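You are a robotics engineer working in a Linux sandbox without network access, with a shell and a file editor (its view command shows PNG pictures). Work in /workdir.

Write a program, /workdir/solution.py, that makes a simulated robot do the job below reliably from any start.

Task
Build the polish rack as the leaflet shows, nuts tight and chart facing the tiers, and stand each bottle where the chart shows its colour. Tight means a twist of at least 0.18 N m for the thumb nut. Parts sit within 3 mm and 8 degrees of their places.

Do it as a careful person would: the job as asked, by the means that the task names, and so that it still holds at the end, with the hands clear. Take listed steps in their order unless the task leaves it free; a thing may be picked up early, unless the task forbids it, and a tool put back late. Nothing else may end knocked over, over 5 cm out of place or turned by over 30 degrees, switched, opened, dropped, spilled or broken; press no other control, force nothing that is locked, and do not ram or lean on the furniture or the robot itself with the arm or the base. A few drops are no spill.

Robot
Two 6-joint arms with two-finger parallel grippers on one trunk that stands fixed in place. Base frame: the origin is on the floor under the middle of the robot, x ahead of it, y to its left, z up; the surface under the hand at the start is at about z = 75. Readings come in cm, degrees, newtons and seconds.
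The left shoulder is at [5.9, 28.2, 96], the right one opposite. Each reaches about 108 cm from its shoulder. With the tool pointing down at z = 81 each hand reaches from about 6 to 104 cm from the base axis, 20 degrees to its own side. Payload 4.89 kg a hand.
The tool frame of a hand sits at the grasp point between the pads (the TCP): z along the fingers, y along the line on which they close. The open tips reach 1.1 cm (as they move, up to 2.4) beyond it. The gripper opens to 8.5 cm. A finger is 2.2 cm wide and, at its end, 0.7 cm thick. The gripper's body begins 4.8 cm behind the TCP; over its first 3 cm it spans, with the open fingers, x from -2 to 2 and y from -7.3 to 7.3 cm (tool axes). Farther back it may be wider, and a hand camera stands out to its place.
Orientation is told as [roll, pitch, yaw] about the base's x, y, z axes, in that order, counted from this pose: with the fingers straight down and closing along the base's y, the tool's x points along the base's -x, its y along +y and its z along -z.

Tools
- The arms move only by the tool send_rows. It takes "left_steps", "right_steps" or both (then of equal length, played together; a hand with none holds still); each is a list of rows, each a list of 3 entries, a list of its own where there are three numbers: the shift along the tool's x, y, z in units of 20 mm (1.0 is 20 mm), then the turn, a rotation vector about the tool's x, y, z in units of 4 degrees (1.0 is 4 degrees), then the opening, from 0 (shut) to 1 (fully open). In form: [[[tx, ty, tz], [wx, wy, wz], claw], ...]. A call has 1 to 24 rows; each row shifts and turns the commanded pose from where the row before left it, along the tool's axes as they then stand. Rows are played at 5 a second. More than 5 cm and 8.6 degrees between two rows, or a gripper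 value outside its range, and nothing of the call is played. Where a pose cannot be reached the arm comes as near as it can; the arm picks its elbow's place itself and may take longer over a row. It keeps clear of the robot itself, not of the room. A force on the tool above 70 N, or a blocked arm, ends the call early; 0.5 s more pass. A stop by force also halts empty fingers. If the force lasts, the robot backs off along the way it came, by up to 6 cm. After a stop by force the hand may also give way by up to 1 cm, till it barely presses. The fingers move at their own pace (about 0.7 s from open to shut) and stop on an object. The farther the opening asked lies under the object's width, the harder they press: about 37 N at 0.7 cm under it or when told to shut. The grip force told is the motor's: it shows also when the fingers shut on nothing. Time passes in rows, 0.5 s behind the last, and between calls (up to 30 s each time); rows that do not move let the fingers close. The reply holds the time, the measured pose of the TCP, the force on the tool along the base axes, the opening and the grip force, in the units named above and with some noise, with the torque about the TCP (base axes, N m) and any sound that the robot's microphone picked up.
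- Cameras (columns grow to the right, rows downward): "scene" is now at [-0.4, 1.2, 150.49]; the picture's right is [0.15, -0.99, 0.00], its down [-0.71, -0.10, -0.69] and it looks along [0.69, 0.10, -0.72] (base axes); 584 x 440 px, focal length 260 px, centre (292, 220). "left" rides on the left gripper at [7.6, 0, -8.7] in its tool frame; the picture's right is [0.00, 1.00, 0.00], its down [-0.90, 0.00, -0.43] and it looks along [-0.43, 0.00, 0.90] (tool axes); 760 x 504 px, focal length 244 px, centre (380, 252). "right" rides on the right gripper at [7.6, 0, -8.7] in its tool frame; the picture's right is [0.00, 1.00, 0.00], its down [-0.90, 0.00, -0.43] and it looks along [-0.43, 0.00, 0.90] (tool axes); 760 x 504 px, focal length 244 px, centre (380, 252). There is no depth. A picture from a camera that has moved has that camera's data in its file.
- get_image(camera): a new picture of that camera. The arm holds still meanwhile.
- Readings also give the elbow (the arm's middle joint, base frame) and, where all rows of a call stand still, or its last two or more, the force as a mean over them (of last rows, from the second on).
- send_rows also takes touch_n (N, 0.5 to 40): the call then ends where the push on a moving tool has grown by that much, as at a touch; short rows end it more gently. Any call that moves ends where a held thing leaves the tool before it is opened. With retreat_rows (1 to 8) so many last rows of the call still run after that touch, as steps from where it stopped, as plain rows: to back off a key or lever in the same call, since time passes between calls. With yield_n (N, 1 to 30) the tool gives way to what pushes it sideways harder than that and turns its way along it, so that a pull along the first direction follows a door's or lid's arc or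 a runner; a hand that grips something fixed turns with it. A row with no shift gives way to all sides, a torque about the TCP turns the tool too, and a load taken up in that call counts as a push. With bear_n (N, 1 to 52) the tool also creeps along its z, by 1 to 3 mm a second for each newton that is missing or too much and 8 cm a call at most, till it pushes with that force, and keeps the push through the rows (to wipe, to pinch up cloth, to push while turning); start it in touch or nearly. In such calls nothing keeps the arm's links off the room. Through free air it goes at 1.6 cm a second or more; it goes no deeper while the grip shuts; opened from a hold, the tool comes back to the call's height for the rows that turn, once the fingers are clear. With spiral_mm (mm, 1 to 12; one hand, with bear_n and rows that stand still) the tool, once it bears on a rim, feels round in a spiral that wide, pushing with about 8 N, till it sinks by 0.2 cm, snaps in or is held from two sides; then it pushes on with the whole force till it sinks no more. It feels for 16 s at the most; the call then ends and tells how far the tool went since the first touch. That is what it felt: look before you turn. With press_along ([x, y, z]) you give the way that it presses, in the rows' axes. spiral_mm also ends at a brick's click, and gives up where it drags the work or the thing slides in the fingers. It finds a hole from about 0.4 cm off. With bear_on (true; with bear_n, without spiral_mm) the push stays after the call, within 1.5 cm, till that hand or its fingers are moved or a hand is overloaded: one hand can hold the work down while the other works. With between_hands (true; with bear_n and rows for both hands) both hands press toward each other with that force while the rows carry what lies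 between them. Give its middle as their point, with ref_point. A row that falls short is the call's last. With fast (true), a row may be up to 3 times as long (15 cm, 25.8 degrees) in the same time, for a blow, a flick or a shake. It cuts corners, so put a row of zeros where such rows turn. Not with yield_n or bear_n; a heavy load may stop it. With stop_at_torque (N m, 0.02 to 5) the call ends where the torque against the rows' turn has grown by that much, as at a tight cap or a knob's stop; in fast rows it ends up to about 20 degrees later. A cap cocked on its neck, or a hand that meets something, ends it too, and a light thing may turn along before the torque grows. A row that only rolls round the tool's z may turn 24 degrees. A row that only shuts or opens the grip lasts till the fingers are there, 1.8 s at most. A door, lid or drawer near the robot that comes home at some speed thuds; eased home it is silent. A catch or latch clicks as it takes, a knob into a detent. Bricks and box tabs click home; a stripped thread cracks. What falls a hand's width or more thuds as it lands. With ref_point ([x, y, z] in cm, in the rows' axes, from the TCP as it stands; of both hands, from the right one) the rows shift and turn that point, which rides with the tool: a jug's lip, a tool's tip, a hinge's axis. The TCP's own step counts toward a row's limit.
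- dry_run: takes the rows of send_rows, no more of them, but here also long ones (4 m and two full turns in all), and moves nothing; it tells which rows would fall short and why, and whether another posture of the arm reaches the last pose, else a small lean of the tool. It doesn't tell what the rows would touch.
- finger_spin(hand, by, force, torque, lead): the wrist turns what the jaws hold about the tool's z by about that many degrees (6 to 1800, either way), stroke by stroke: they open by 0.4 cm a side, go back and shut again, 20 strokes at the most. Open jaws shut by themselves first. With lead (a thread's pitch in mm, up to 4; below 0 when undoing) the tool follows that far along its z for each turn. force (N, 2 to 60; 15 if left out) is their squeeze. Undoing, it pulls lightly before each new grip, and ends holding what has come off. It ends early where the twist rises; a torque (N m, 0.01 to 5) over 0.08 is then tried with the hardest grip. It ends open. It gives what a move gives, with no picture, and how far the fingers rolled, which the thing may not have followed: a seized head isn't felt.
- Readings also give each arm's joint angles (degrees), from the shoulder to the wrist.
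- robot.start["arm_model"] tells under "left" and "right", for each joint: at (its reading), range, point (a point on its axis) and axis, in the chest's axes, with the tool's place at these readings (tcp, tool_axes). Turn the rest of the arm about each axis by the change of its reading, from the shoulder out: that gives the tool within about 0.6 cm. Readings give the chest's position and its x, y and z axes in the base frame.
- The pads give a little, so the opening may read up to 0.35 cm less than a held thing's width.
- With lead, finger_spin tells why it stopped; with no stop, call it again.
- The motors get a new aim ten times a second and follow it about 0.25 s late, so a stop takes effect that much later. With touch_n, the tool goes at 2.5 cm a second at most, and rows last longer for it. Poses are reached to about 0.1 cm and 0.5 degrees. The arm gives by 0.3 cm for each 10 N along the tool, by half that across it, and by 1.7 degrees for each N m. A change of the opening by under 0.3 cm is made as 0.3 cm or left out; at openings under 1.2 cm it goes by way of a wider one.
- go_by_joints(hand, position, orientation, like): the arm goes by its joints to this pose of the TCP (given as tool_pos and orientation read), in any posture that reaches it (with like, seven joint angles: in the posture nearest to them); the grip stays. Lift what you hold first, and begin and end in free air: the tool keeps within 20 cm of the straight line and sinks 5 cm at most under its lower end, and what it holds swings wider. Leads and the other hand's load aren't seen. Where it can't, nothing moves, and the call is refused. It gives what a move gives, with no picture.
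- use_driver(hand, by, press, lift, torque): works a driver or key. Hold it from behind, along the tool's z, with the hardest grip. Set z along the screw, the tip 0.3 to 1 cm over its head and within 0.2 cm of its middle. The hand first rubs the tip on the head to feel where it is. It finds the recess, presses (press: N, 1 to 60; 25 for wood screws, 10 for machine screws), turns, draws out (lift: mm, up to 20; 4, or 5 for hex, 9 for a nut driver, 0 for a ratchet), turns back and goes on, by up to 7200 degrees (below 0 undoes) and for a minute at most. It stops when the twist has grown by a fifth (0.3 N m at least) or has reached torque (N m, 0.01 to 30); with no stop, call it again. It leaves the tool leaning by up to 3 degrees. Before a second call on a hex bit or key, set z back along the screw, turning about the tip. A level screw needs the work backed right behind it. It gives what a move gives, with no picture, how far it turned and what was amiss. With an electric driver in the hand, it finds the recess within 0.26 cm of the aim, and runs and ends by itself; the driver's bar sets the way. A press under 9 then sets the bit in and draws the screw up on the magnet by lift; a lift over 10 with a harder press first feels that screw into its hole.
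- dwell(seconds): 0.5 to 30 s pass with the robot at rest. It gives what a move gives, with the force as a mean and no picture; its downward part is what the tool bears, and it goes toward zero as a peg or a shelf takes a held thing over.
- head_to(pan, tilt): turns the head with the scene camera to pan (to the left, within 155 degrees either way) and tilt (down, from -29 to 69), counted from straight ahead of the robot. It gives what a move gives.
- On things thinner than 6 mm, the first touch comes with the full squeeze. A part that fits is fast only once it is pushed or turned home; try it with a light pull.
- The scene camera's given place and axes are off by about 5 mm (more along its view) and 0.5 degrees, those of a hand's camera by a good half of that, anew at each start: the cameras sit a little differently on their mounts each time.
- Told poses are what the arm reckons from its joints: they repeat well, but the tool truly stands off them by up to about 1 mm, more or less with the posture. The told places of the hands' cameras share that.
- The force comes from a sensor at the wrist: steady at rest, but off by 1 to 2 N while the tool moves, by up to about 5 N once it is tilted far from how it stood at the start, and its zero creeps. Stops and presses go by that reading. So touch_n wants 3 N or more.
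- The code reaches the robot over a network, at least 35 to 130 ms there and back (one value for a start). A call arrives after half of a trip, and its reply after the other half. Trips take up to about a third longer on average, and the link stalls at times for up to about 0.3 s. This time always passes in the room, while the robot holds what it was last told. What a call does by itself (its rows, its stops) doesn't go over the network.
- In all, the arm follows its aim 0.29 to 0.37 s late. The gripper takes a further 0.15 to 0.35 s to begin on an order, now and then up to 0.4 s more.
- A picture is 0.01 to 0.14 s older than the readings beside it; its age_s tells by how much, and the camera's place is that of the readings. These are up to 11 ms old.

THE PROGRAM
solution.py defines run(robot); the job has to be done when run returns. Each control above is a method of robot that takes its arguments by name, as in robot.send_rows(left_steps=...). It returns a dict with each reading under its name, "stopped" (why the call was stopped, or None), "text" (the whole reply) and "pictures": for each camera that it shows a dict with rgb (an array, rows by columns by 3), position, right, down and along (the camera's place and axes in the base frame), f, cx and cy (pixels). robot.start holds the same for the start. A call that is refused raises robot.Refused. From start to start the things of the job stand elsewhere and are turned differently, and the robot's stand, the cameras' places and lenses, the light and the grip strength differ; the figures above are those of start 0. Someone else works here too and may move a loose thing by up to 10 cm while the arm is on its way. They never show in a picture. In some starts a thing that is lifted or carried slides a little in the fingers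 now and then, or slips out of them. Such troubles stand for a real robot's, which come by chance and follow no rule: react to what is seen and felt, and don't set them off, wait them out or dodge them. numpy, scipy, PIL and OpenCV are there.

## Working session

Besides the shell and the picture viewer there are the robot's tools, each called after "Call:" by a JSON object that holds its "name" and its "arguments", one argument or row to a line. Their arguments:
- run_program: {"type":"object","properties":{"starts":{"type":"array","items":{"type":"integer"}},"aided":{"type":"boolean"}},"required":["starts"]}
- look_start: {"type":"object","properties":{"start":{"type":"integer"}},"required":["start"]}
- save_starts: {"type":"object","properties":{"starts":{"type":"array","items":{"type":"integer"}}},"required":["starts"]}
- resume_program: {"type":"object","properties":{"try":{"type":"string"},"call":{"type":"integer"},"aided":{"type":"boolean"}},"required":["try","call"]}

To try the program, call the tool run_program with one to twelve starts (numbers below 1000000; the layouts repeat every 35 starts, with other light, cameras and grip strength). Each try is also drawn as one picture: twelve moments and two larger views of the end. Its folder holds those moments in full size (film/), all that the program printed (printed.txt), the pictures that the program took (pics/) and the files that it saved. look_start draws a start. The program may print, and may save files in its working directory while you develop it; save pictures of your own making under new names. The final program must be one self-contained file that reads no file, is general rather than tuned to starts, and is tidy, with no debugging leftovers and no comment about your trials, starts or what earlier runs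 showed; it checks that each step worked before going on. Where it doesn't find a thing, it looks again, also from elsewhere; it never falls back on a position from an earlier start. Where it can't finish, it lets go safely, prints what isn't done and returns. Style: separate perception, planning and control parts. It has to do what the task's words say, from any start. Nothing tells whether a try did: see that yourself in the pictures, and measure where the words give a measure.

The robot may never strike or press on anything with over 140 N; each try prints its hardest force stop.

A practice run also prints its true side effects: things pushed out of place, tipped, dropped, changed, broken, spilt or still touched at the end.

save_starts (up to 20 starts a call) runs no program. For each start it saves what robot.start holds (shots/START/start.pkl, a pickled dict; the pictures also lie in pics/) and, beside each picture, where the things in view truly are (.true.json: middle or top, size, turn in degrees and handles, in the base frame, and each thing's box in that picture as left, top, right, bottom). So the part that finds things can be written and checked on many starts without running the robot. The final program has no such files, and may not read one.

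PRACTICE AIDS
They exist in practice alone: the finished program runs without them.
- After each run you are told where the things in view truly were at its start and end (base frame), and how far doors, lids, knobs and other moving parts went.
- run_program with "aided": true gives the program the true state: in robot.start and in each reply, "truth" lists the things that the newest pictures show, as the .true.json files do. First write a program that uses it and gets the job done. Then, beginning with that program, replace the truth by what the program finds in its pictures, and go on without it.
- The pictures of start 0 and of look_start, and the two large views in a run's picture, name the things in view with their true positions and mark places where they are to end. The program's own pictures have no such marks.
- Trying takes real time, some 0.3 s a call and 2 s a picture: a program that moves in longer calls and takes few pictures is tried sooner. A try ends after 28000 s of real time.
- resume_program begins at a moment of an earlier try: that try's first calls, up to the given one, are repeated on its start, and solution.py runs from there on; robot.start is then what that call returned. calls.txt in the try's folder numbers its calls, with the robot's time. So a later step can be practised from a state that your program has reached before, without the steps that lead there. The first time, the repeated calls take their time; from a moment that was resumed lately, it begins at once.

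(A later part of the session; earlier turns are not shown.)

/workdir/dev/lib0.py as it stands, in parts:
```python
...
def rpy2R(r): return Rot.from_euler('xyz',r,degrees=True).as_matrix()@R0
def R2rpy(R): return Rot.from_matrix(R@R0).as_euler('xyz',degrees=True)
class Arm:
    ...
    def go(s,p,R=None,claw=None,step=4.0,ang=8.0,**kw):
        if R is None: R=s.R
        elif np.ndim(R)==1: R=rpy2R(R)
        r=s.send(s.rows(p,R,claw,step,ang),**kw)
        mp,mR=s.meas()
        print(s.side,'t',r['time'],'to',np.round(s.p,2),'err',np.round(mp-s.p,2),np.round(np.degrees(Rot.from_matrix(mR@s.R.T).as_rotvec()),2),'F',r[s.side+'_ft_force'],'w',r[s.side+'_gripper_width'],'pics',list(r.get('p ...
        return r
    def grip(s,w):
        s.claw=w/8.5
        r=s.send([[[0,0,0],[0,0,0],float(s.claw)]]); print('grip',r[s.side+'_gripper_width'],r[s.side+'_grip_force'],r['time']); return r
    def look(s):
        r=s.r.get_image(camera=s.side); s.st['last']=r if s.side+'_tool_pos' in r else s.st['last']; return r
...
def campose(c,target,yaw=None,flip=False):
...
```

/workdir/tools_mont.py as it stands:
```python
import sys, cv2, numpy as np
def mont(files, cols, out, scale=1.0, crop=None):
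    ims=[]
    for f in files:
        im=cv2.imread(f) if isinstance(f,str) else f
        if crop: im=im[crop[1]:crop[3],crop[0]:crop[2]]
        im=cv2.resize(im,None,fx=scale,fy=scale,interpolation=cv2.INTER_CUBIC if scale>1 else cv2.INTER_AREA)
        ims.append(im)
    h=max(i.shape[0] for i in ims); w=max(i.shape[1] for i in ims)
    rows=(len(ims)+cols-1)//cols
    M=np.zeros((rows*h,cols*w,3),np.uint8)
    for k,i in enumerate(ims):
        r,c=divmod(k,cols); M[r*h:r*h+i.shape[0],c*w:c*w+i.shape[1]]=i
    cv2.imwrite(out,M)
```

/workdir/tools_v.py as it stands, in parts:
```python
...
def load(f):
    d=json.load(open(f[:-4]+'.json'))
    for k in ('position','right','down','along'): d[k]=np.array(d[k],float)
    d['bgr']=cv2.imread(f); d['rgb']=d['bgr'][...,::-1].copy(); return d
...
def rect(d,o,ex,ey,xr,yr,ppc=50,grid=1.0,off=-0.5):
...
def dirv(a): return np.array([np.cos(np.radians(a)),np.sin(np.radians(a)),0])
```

View /workdir/tmp/m.png

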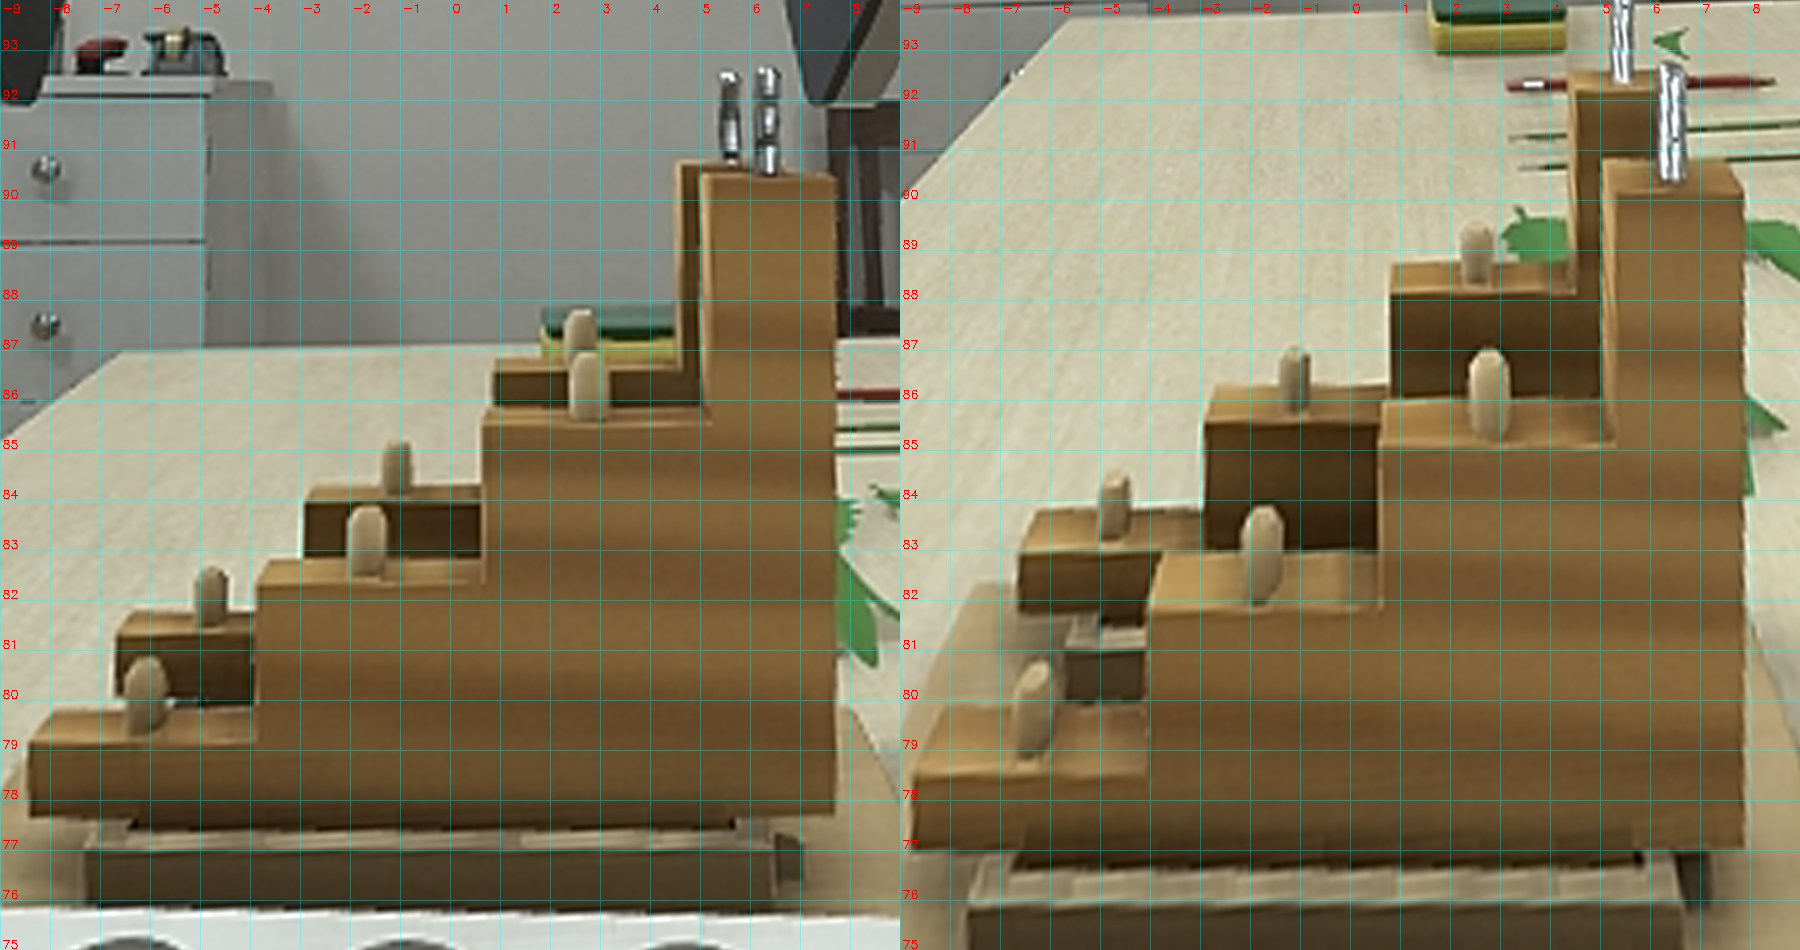

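```bash
cd /workdir; python3 - <<'E'
from tools_v import *
for s in range(0,35,3):
    d=pickle.load(open(f'shots/{s}/start.pkl','rb'))
    exec(open('dev/lib0.py').read())
    o=[]
    for h in ('left','right'):
        p=d['pictures'][h]; R=rpy2R(d[h+'_orientation'])
        o.append((p['f'],p['cx'],p['cy'],(R.T@(p['position']-d[h+'_tool_pos'])).round(2).tolist(),(R.T@p['along']).round(3).tolist(),p['rgb'].shape[:2]))
    print(s,o,d['pictures']['scene']['f'])
ims=[cv2.imread(f'shots/{s}/pics/000_right.png')[130:504,130:630] for s in (1,2,3,10,11,17,20,29,31)]
mont(ims,3,'tmp/m.png',1.25)
E
```

```text
0 [(243.5, 380.0, 252.0, [7.61, -0.04, -8.77], [-0.431, 0.001, 0.903], (504, 760)), (243.5, 380.0, 252.0, [7.6, -0.04, -8.77], [-0.43, 0.0, 0.903], (504, 760))] 260.4
3 [(243.5, 380.0, 252.0, [7.59, 0.0, -8.76], [-0.429, -0.002, 0.903], (504, 760)), (243.5, 380.0, 252.0, [7.61, -0.02, -8.77], [-0.43, -0.001, 0.903], (504, 760))] 288.8
6 [(243.5, 380.0, 252.0, [7.64, -0.06, -8.77], [-0.43, 0.001, 0.903], (504, 760)), (243.5, 380.0, 252.0, [7.66, -0.05, -8.74], [-0.431, -0.001, 0.902], (504, 760))] 237.2
9 [(243.5, 380.0, 252.0, [7.68, -0.04, -8.74], [-0.431, 0.001, 0.902], (504, 760)), (243.5, 380.0, 252.0, [7.66, -0.04, -8.74], [-0.431, 0.001, 0.902], (504, 760))] 277.5
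12 [(243.5, 380.0, 252.0, [7.68, -0.01, -8.76], [-0.428, -0.0, 0.904], (504, 760)), (243.5, 380.0, 252.0, [7.68, 0.01, -8.77], [-0.429, -0.0, 0.903], (504, 760))] 297.4
15 [(243.5, 380.0, 252.0, [7.68, -0.02, -8.72], [-0.432, -0.0, 0.902], (504, 760)), (243.5, 380.0, 252.0, [7.64, -0.02, -8.76], [-0.432, 0.0, 0.902], (504, 760))] 270.2
18 [(243.5, 380.0, 252.0, [7.6, 0.06, -8.73], [-0.43, -0.001, 0.903], (504, 760)), (243.5, 380.0, 252.0, [7.62, -0.01, -8.74], [-0.43, -0.001, 0.903], (504, 760))] 300.5
21 [(243.5, 380.0, 252.0, [7.67, 0.0, -8.75], [-0.43, -0.001, 0.903], (504, 760)), (243.5, 380.0, 252.0, [7.68, 0.02, -8.74], [-0.43, -0.001, 0.903], (504, 760))] 231.6
24 [(243.5, 380.0, 252.0, [7.65, 0.01, -8.77], [-0.431, 0.0, 0.902], (504, 760)), (243.5, 380.0, 252.0, [7.65, 0.04, -8.79], [-0.431, 0.0, 0.902], (504, 760))] 235.5
27 [(243.5, 380.0, 252.0, [7.65, -0.06, -8.76], [-0.428, -0.0, 0.904], (504, 760)), (243.5, 380.0, 252.0, [7.65, -0.06, -8.79], [-0.43, 0.0, 0.903], (504, 760))] 221.6
30 [(243.5, 380.0, 252.0, [7.67, 0.02, -8.73], [-0.431, 0.0, 0.902], (504, 760)), (243.5, 380.0, 252.0, [7.65, -0.0, -8.73], [-0.431, 0.001, 0.902], (504, 760))] 253.4
33 [(243.5, 380.0, 252.0, [7.62, -0.01, -8.77], [-0.431, -0.0, 0.903], (504, 760)), (243.5, 380.0, 252.0, [7.59, -0.03, -8.72], [-0.43, -0.0, 0.903], (504, 760))] 292.5
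```

View /workdir/tmp/m.png

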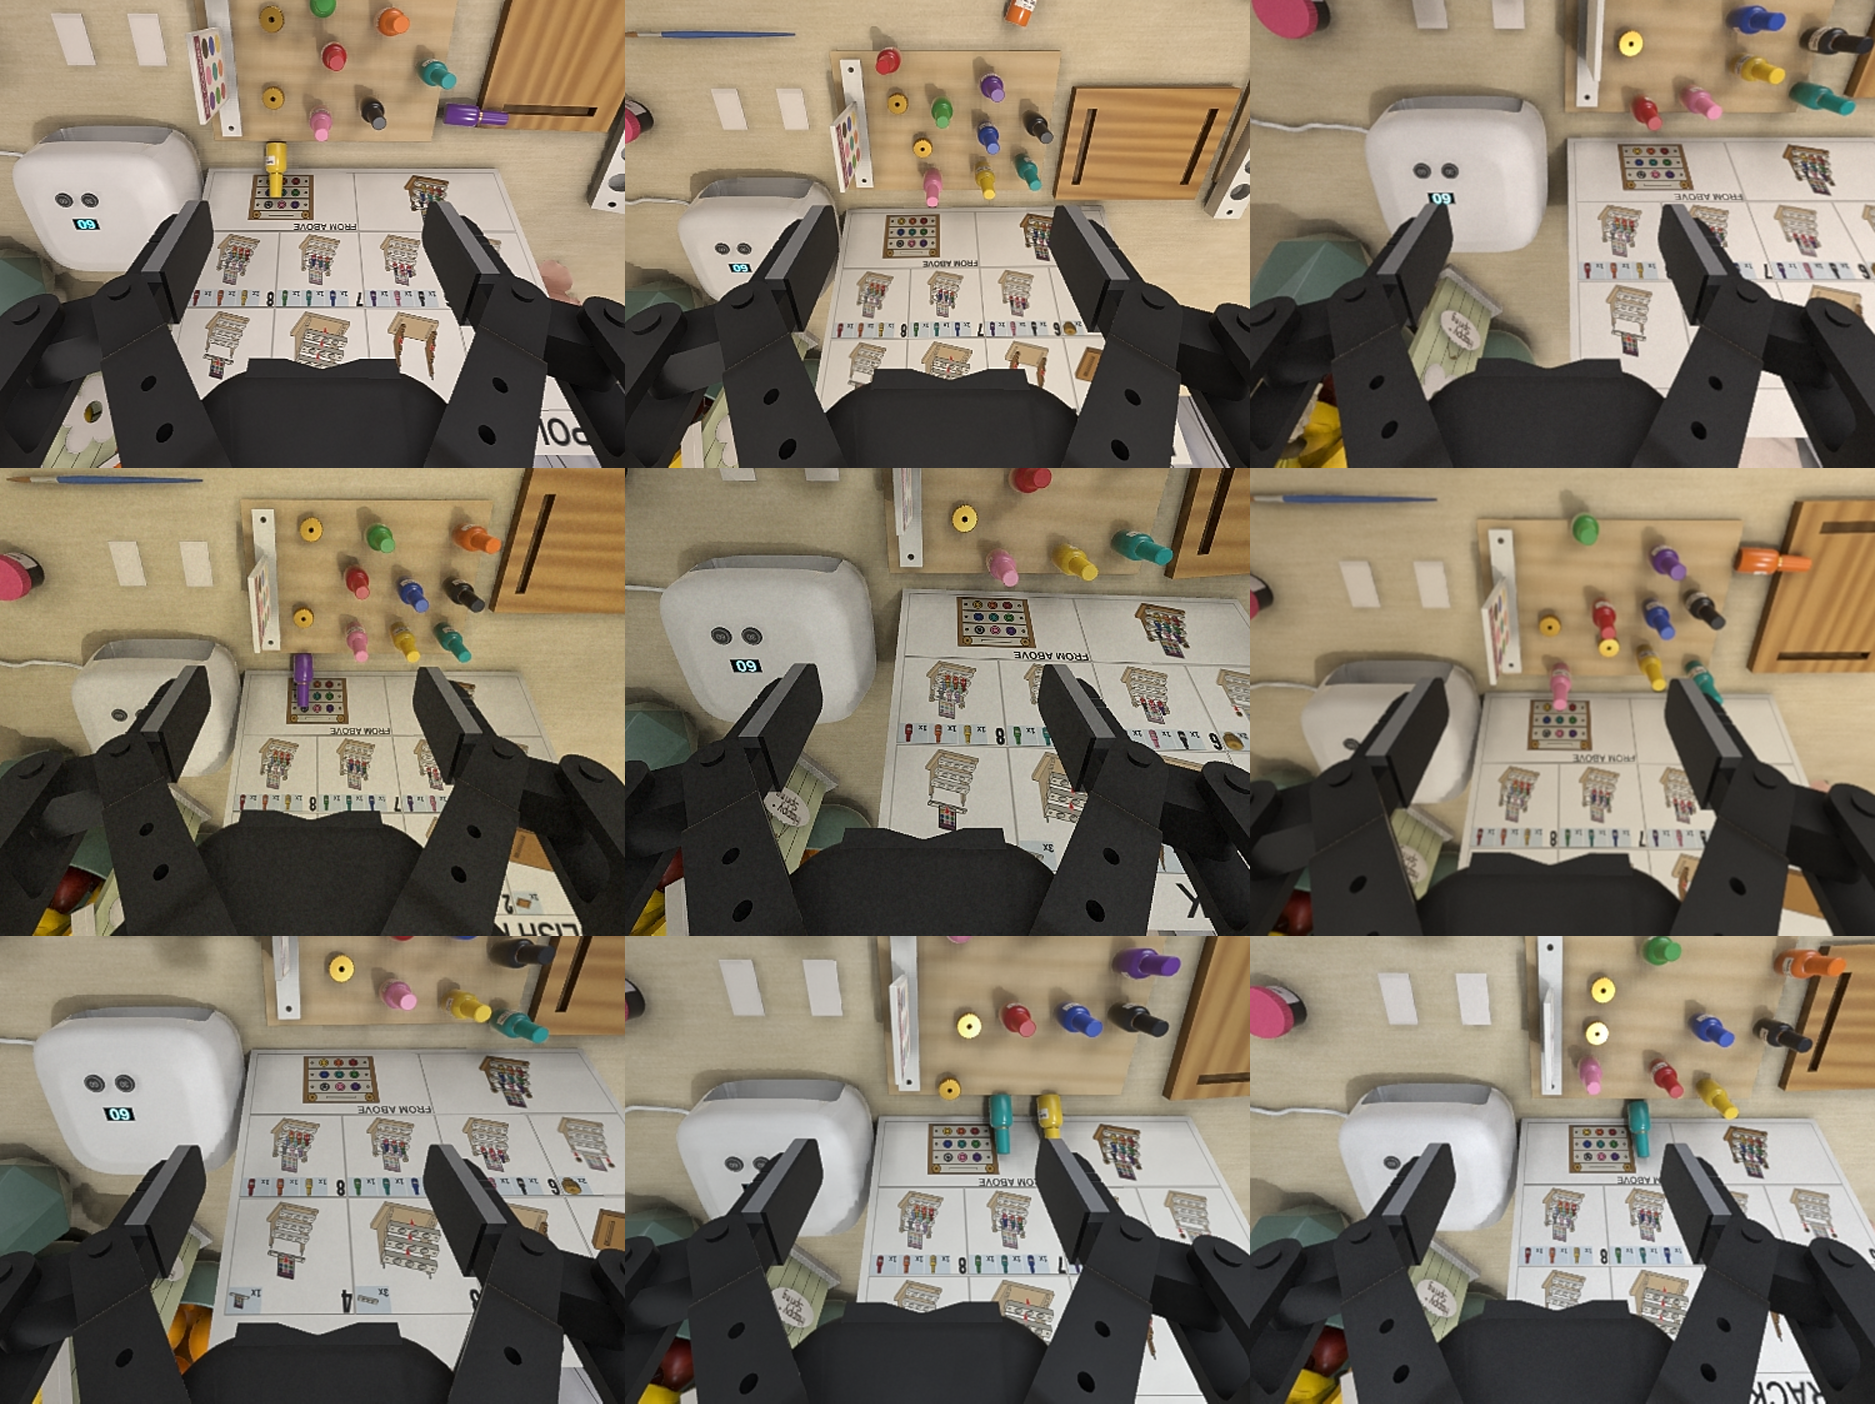

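```bash
cd /workdir; cat > tools_ba.py <<'E'
from tools_v import *
from scipy.spatial.transform import Rotation as Rot
from scipy.optimize import least_squares
def corrected(d,x):
    C=np.c_[d['right'],d['down'],d['along']]
    U,_,V=np.linalg.svd(C); C=U@V
    e=dict(d); e['position']=d['position']+C@x[:3]; C=C@Rot.from_rotvec(x[3:6]).as_matrix()
    e['right'],e['down'],e['along']=C.T; e['C']=C
    if len(x)>6: e['f']=d['f']*(1+x[6])
    return e
def ba(files,nx=6,verbose=True):
    V=[load(f) for f in files]
    sift=cv2.SIFT_create(contrastThreshold=0.015,enable_precise_upscale=True)
    mask=np.full((504,760),255,np.uint8); mask[275:,:]=0; mask[275:395,325:435]=255
    K=[sift.detectAndCompute(cv2.cvtColor(v['bgr'],cv2.COLOR_BGR2GRAY),mask) for v in V]
    bf=cv2.BFMatcher(); M=[]
    for i in range(len(V)):
        for j in range(i):
            b=np.linalg.norm(V[i]['position']-V[j]['position'])
            if b<3 or b>35: continue
            m=[a for a,b in bf.knnMatch(K[i][1],K[j][1],k=2) if a.distance<0.7*b.distance]
            if len(m)<8: continue
            M.append((i,j,np.array([K[i][0][a.queryIdx].pt for a in m])+0.5,np.array([K[j][0][a.trainIdx].pt for a in m])+0.5))
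    def rays(v,uv,k1):
        n=(uv-[v['cx'],v['cy']])/v['f']; n=n*(1+k1*(n**2).sum(1,keepdims=True))
        r=np.c_[n,np.ones(len(n))]@v['C'].T; return r/np.linalg.norm(r,axis=1,keepdims=True)
    def res(x,pts=False):
        W=[corrected(v,x) for v in V]; out=[];PP=[]
        k1=x[7] if len(x)>7 else 0
        for i,j,a,b in M:
            ra,rb=rays(W[i],a,k1),rays(W[j],b,k1); t=W[j]['position']-W[i]['position']; tn=t/np.linalg.norm(t)
            e=np.cross(ra,rb)@tn; s=np.sqrt((np.cross(tn,ra)**2).sum(1)+(np.cross(tn,rb)**2).sum(1))
            out.append(e/s*243)
            if pts:
                n=np.cross(ra,rb); l=(np.cross(t,rb)*n).sum(1)/(n*n).sum(1); PP.append(np.c_[W[i]['position']+ra*l[:,None],l])
        return (np.concatenate(out),np.concatenate(PP)) if pts else np.concatenate(out)
    x=np.zeros(nx)
    for fs in (2,0.7,0.3):
        r=least_squares(res,x,loss='cauchy',f_scale=fs,x_scale=[.1,.1,.1,.003,.003,.003,.003,.003][:nx]); x=r.x
    e,P=res(x,True); ok=(abs(e)<0.7)&(P[:,3]>5)&(P[:,3]<40)
    if verbose:
        z=P[ok,2]; z=z[abs(z-75)<0.5]
        print(len(e),'inl',ok.sum(),'mad',np.median(abs(e)).round(3),'t',x[:3].round(3),'r',np.degrees(x[3:6]).round(3),x[6:].round(4),'table z',np.median(z).round(3),len(z))
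    return x
E
python3 - <<'E'
from tools_ba import *
for h in ('left','right'):
    fs=sorted(glob.glob(f'runs/003_start0/pics/*_{h}.png'))+sorted(glob.glob(f'runs/005_start0/pics/*_{h}.png'))[1:]
    x=ba(fs); np.save(f'tmp/he0_{h}.npy',x); ba(fs,8)
E
```

```text
1797 inl 296 mad 10.454 t [-0.275 -0.128 -0.348] r [-0.077 -0.364  0.059] [] table z 75.144 27
1797 inl 296 mad 10.447 t [-0.274 -0.134 -0.366] r [-0.086 -0.369  0.062] [0.0009 0.0005] table z 75.096 27
4657 inl 2287 mad 0.394 t [-0.151 -0.039 -0.229] r [-0.022 -0.031  0.135] [] table z 75.249 26
4657 inl 2291 mad 0.401 t [-0.156 -0.018 -0.23 ] r [ 0.012 -0.029  0.14 ] [-0.0008 -0.0007] table z 75.247 28
```

```bash
cd /workdir; python3 - <<'E'
from tools_ba import *
xl=np.load('tmp/he0_left.npy'); xr=np.load('tmp/he0_right.npy')
L=lambda f: corrected(load(f),xl); Rr=lambda f: corrected(load(f),xr)
a=rect(L('runs/003_start0/pics/032_left.png'),[62.8,10.5,76.6],dirv(-91),dirv(-1),(-12,12),(-9.5,9.5),40)
b=rect(L('runs/003_start0/pics/027_left.png'),[65.3,28.1,77.9],dirv(-3),dirv(87),(-12,12),(-3,3),40)
c=rect(Rr('runs/005_start0/pics/043_right.png'),[61.5,-30.7,76.4],dirv(180),dirv(-90),(-12,12),(-8,2),40)
d=rect(Rr('runs/005_start0/pics/041_right.png'),[61.5,-30.5,0],dirv(180),[0,0,1],(-12,12),(74,88),40)
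e=rect(Rr('runs/005_start0/pics/051_right.png'),[61.5,-30.7,76.4],dirv(180),dirv(-90),(-12,12),(-8,3),40)
l=np.vstack([a,b]); r=np.vstack([e,d])
mont([l,r],2,'tmp/m.png')
E
```

```text
(no output)
```

View /workdir/tmp/m.png

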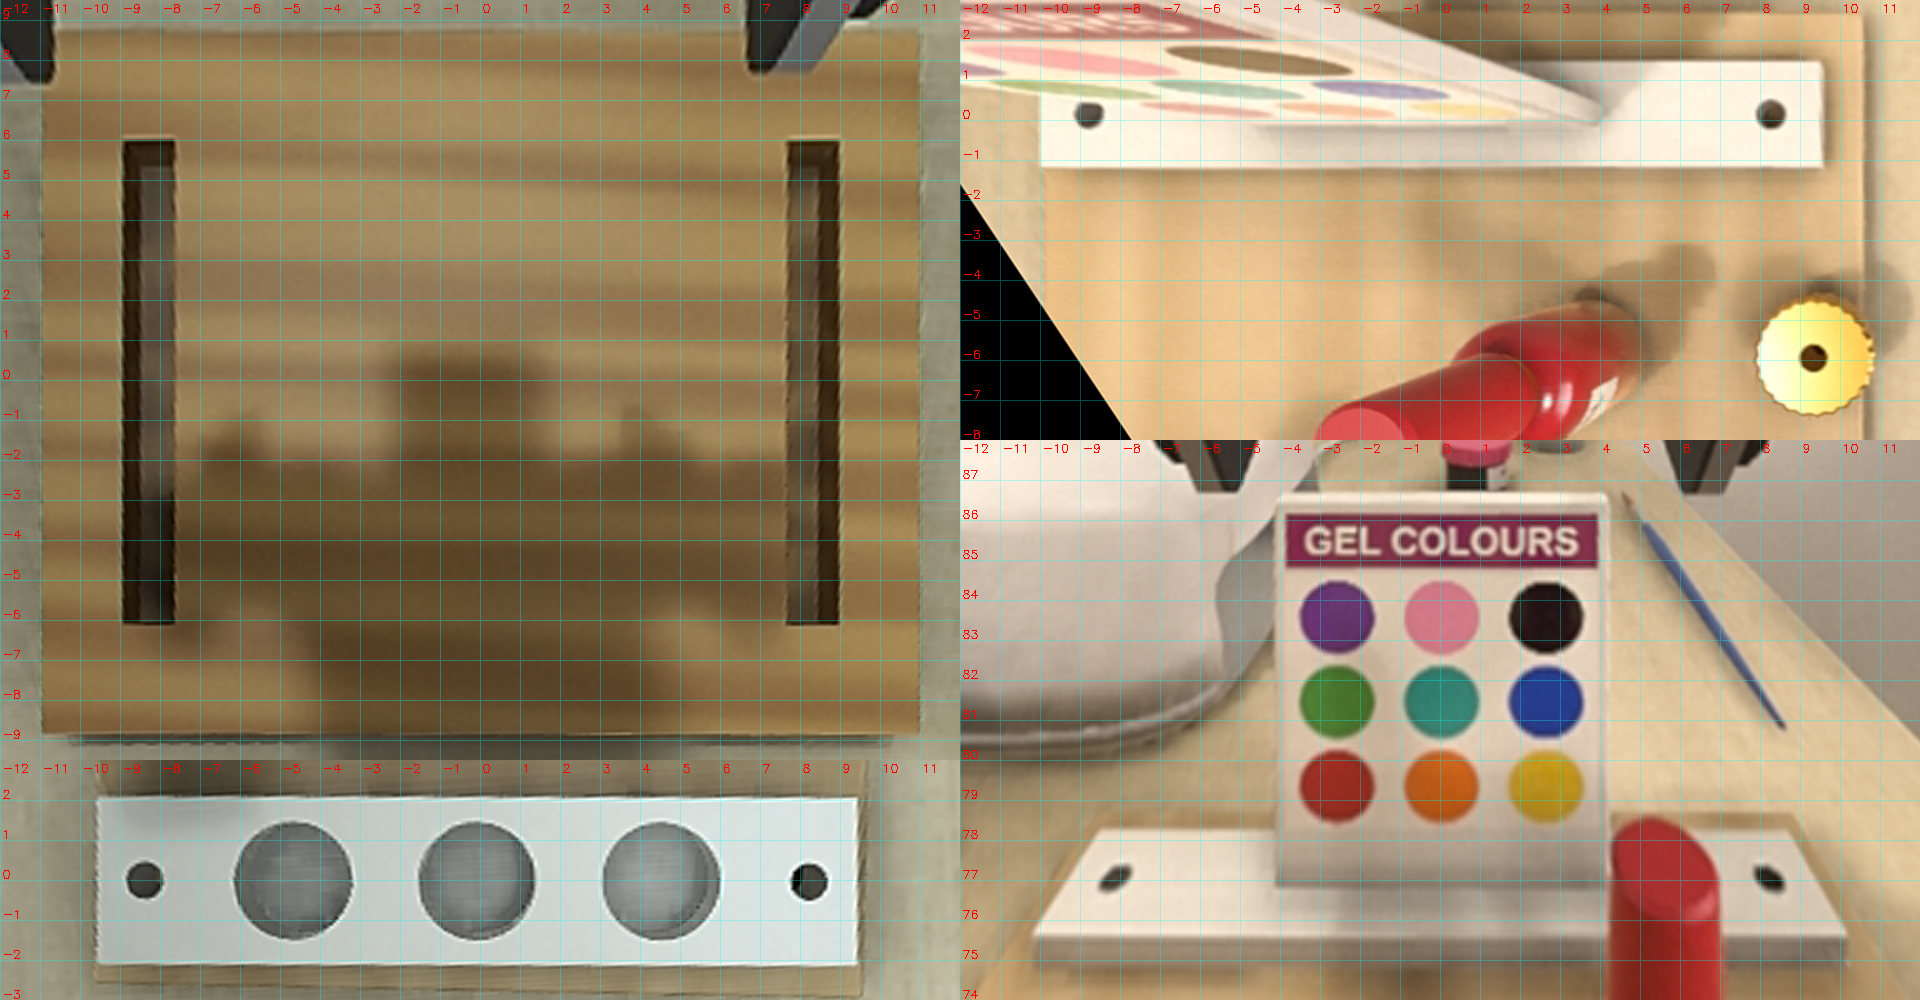

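```bash
cd /workdir
cat > dev/e3.py <<'E'
def run(robot):
    st={'last':robot.start}
    L=Arm(robot,'left',st); R=Arm(robot,'right',st)
    out=[]
    R.go([52,-22,105],[0,0,-90])
    p,Q=campose([52,6,108],[52,-22,108],yaw=-90); print(p,R2rpy(Q))
    L.go([52,14,110],[0,0,-90]); L.go(p,Q); 
    for w in (8.5,4.2,1.2):
        R.grip(w); L.look()
    R.go([52,-22,105],[0,0,0])
    for w in (1.2,4.2,8.5):
        R.grip(w); L.look()
    L.go([52,14,110],[0,0,-90]); L.go([56,30,108],[0,0,0])
    R.go([58,-48,90],[0,0,0])
    for w in (8.5,6,4.2,2.6,1.2,0):
        R.grip(w); R.look()
    R.grip(8.5)
    R.go([50,-22,100],[0,0,0])
    for c,t in [([41,-22,84],[55,-22,80]),([41,-13,84],[55,-13,80])]:
        p,Q=campose(c,t,yaw=0); print(p,R2rpy(Q)); p[2]+=1.5; R.go(p+[0,0,8],Q); R.go(p,Q); R.look(); R.go(p+[0,0,8],Q)
    R.go([60,-22,100],[0,0,0])
    R.go([64,-24,88],[0,0,0]);R.look()
    R.go([64,-24,100],[0,0,0])
    R.go([58,-31,100],[0,0,0]);R.look()
    R.go([62,-42,100],[0,0,90]);R.look()
E
cat dev/lib0.py dev/e3.py > solution.py
```

```text
(no output)
```

Call:
{"name": "run_program", "arguments": {
  "starts": [0]
}}

```text
start 0: the program ran to its end; ended at 61 s after 49 calls; force stops 0; side effects: none; picture: runs/006_start0/film.png
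truly, at the start (base frame, cm): slotted rack base middle [62.8, 10.5, 75.8], turned -91.0 degrees; stepped side middle [67.0, 53.1, 84.4], turned -94.0 degrees; stepped side middle [66.7, 48.6, 84.4], turned -94.0 degrees; bottle tier middle [66.3, 42.7, 76.9], turned -5.0 degrees; bottle tier middle [65.8, 35.4, 76.9], turned -4.0 degrees; bottle tier middle [65.3, 28.1, 76.9], turned -3.0 degrees; gel polish bottle middle [57.9, -24.7, 79.5], turned -156.0 degrees; gel polish bottle middle [56.4, -7.5, 79.5], turned -132.0 degrees; gel polish bottle middle [71.6, -11.2, 79.5], turned -141.0 degrees; gel polish bottle middle [57.2, -18.5, 79.5], turned -172.0 degrees; gel polish bottle middle [69.5, -4.9, 79.5], turned -23.0 degrees; gel polish bottle middle [61.5, -12.7, 79.5], turned -98.0 degrees; gel polish bottle middle [52.4, -12.9, 79.5], turned 59.0 degrees; gel polish bottle middle [68.1, -18.9, 79.5], turned -74.0 degrees; gel polish bottle middle [61.5, -6.5, 79.5], turned -110.0 degrees; colour chart middle [61.5, -30.7, 81.1], turned 180.0 degrees
truly, at the end (base frame, cm): slotted rack base middle [62.8, 10.5, 75.8], turned -91.0 degrees; stepped side middle [67.0, 53.1, 84.4], turned -94.0 degrees; stepped side middle [66.7, 48.6, 84.4], turned -94.0 degrees; bottle tier middle [66.3, 42.7, 76.9], turned -5.0 degrees; bottle tier middle [65.8, 35.4, 76.9], turned -4.0 degrees; bottle tier middle [65.3, 28.1, 76.9], turned -3.0 degrees; gel polish bottle middle [57.9, -24.7, 79.5], turned -156.0 degrees; gel polish bottle middle [56.4, -7.5, 79.5], turned -132.0 degrees; gel polish bottle middle [71.6, -11.2, 79.5], turned -141.0 degrees; gel polish bottle middle [57.2, -18.5, 79.5], turned -172.0 degrees; gel polish bottle middle [69.5, -4.9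, 79.5], turned -23.0 degrees; gel polish bottle middle [61.5, -12.7, 79.5], turned -98.0 degrees; gel polish bottle middle [52.4, -12.9, 79.5], turned 59.0 degrees; gel polish bottle middle [68.1, -18.9, 79.5], turned -74.0 degrees; gel polish bottle middle [61.5, -6.5, 79.5], turned -110.0 degrees; colour chart middle [61.5, -30.7, 81.1], turned 180.0 degrees
0.1] w 8.53 pics []
[ 52.          -5.12265008 111.12036138] [ 2.54444375e-14 -6.45317281e+01 -9.00000000e+01]
left t 6.3 to [ 52.  14. 110.] err [-0.03 -0.05  0.03] [-0.1  0.1 -0. ] F [0.4, 0.5, -0.6] w 8.53 pics []
left t 8.9 to [ 52.    -5.12 111.12] err [0.04 0.08 0.05] [ 0.53 -0.09  0.08] F [-1.3, 1.3, 0.3] w 8.53 pics []
grip 8.53 0.1 9.8
grip 4.2 0.1 11.5
grip 1.2 0.1 13.0
right t 16.3 to [ 52. -22. 105.] err [ 0.   -0.01  0.01] [ 0.1 -0.2  0.1] F [0.7, -0.7, -0.2] w 1.2 pics []
grip 1.2 0.1 17.3
grip 4.2 0.1 19.0
grip 8.53 0.0 20.9
left t 23.6 to [ 52.  14. 110.] err [-0.04  0.07  0.09] [ 0.  -0.2  0.1] F [0.3, -0.2, -0.2] w 8.53 pics []
left t 26.8 to [ 56.  30. 108.] err [ 0.04  0.02 -0.03] [0.1 0.1 0.2] F [0.0, 0.3, 0.0] w 8.53 pics []
right t 29.1 to [ 58. -48.  90.] err [ 0.02 -0.01 -0.02] [0.1 0.  0. ] F [0.7, 0.2, -0.1] w 8.53 pics []
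grip 8.53 0.1 30.1
grip 6.03 0.1 31.8
grip 4.24 0.0 33.3
grip 2.65 0.1 35.0
grip 1.25 0.1 36.7
grip 0.0 27.7 38.2
grip 8.53 0.1 40.5
right t 42.9 to [ 50. -22. 100.] err [-0.03  0.08  0.  ] [-0.2 -0.1 -0. ] F [1.0, -0.9, 0.0] w 8.53 pics []
[ 52.55192361 -22.          83.94467522] [  0.         -48.58633223   0.        ]
right t 45.0 to [ 52.55 -22.    93.44] err [-0.    0.02  0.07] [0.07 0.19 0.07] F [-0.3, -0.3, -0.1] w 8.53 pics []
right t 46.2 to [ 52.55 -22.    85.44] err [0.02 0.06 0.02] [0.07 0.19 0.07] F [-0.8, 0.1, 0.1] w 8.53 pics []
right t 47.5 to [ 52.55 -22.    93.44] err [-0.03  0.02  0.03] [0.07 0.09 0.07] F [-0.1, 0.7, -0.7] w 8.53 pics []
[ 52.55192361 -13.          83.94467522] [  0.         -48.58633223   0.        ]
right t 48.9 to [ 52.55 -13.    93.44] err [-0.03  0.02 -0.01] [ 0.    0.09 -0.1 ] F [-0.1, 0.6, -0.7] w 8.53 pics []
right t 50.0 to [ 52.55 -13.    85.44] err [ 0.02  0.02 -0.  ] [ 0.07 -0.01 -0.02] F [-0.9, 0.1, -0.3] w 8.53 pics []
right t 51.3 to [ 52.55 -13.    93.44] err [-0.    0.03  0.01] [0.07 0.09 0.07] F [-0.2, 0.1, -0.6] w 8.53 pics []
right t 53.5 to [ 60. -22. 100.] err [ 0.02  0.03 -0.03] [ 0.  -0.1  0.2] F [0.7, -0.9, -0.2] w 8.53 pics []
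right t 55.1 to [ 64. -24.  88.] err [-0.01 -0.01  0.01] [ 0.  -0.1  0.2] F [0.7, -0.7, 0.4] w 8.53 pics []
right t 56.6 to [ 64. -24. 100.] err [ 0.01 -0.01 -0.01] [-0.1 -0.2  0.2] F [0.5, -0.4, -0.9] w 8.53 pics []
right t 58.0 to [ 58. -31. 100.] err [ 0.03 -0.03  0.01] [ 0.1 -0.3  0.2] F [0.6, -0.2, -0.3] w 8.53 pics []
right t 61.3 to [ 62. -42. 100.] err [ 0.01 -0.02 -0.02] [0.1 0.1 0. ] F [0.2, -0.3, 0.3] w 8.53 pics []
```

```bash
cd /workdir; d=$(ls -d runs/* | tail -1); ls $d/pics | grep png | tr '\n' ' '; python3 -c "
from tools_mont import *
import glob
fl=sorted(glob.glob('$d/pics/*_left.png'))[1:]; fr=sorted(glob.glob('$d/pics/*_right.png'))[1:]
ims=[cv2.resize(cv2.imread(f)[::-1,::-1][110:330,255:505],None,fx=1.9,fy=1.9,interpolation=cv2.INTER_CUBIC) for f in [fl[0],fl[2],fl[3],fl[5]]]
ims+=[cv2.resize(cv2.imread(f),None,fx=.625,fy=.625,interpolation=cv2.INTER_AREA) for f in [fr[i] for i in (1,2,3,4,6,7,8,10)]]
mont(ims,4,'tmp/m.png',1)
"
```

```text
000_left.png 000_right.png 000_scene.png 006_left.png 009_left.png 011_left.png 015_left.png 017_left.png 019_left.png 026_right.png 028_right.png 030_right.png 033_right.png 035_right.png 037_right.png 044_right.png 048_right.png 053_right.png 057_right.png 059_right.png 
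```

View /workdir/tmp/m.png

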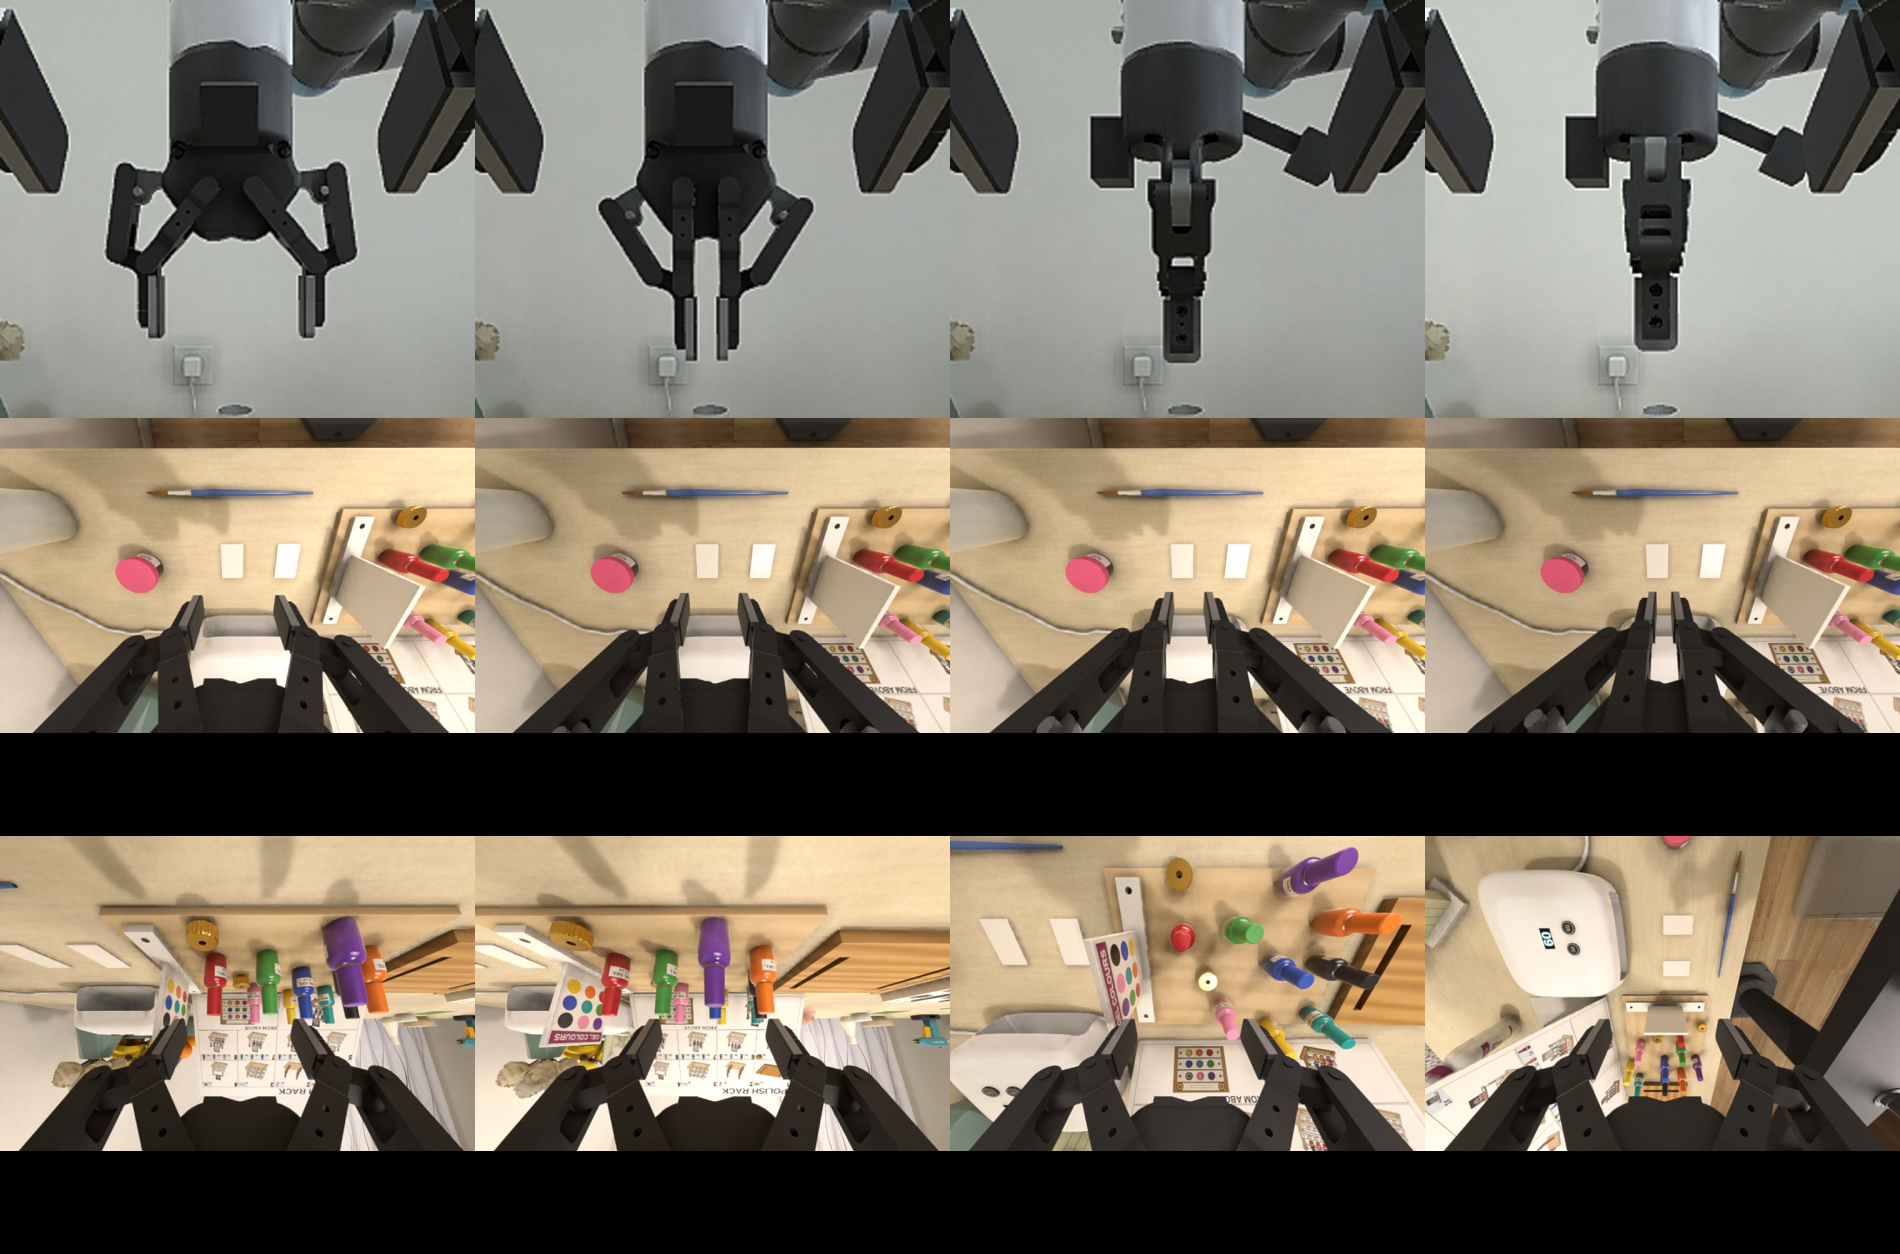

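```bash
cd /workdir; python3 - <<'E'
from tools_ba import *
xl=np.load('tmp/he0_left.npy'); xr=np.load('tmp/he0_right.npy')
D='runs/006_start0/pics/'
L=lambda f: corrected(load(D+f),xl); Rr=lambda f: corrected(load(D+f),xr)
def br(i): return np.clip((i/255.)**0.6*255,0,255).astype(np.uint8)
a=rect(L('006_left.png'),[52,-22,105],[1,0,0],[0,0,1],(-9,9),(-3,19),26)
b=rect(L('011_left.png'),[52,-22,105],[1,0,0],[0,0,1],(-9,9),(-3,19),26)
c=rect(L('015_left.png'),[52,-22,105],[-1,0,0],[0,0,1],(-7,11),(-3,19),26)
d=rect(Rr('048_right.png'),[52.4,-12.9,75.9],[0,-1,0],[0,0,1],(-3,3),(-1.5,8),60)
e=rect(Rr('044_right.png'),[52.45,-24.6,75.9],[0,-1,0],[0,0,1],(-3,3),(-1.5,3),80)
f=rect(Rr('053_right.png'),[52.45,-24.6,77.3],[0,-1,0],[1,0,0],(-3,3),(-3,3),80)
g=rect(Rr('044_right.png'),[57.2,-18.5,75.9],[0.2,-.98,0],[0,0,1],(-3,3),(-1.5,8),60)
mont([br(a),br(b),br(c),d,g,e,f],4,'tmp/m.png')
E
```

```text
(no output)
```

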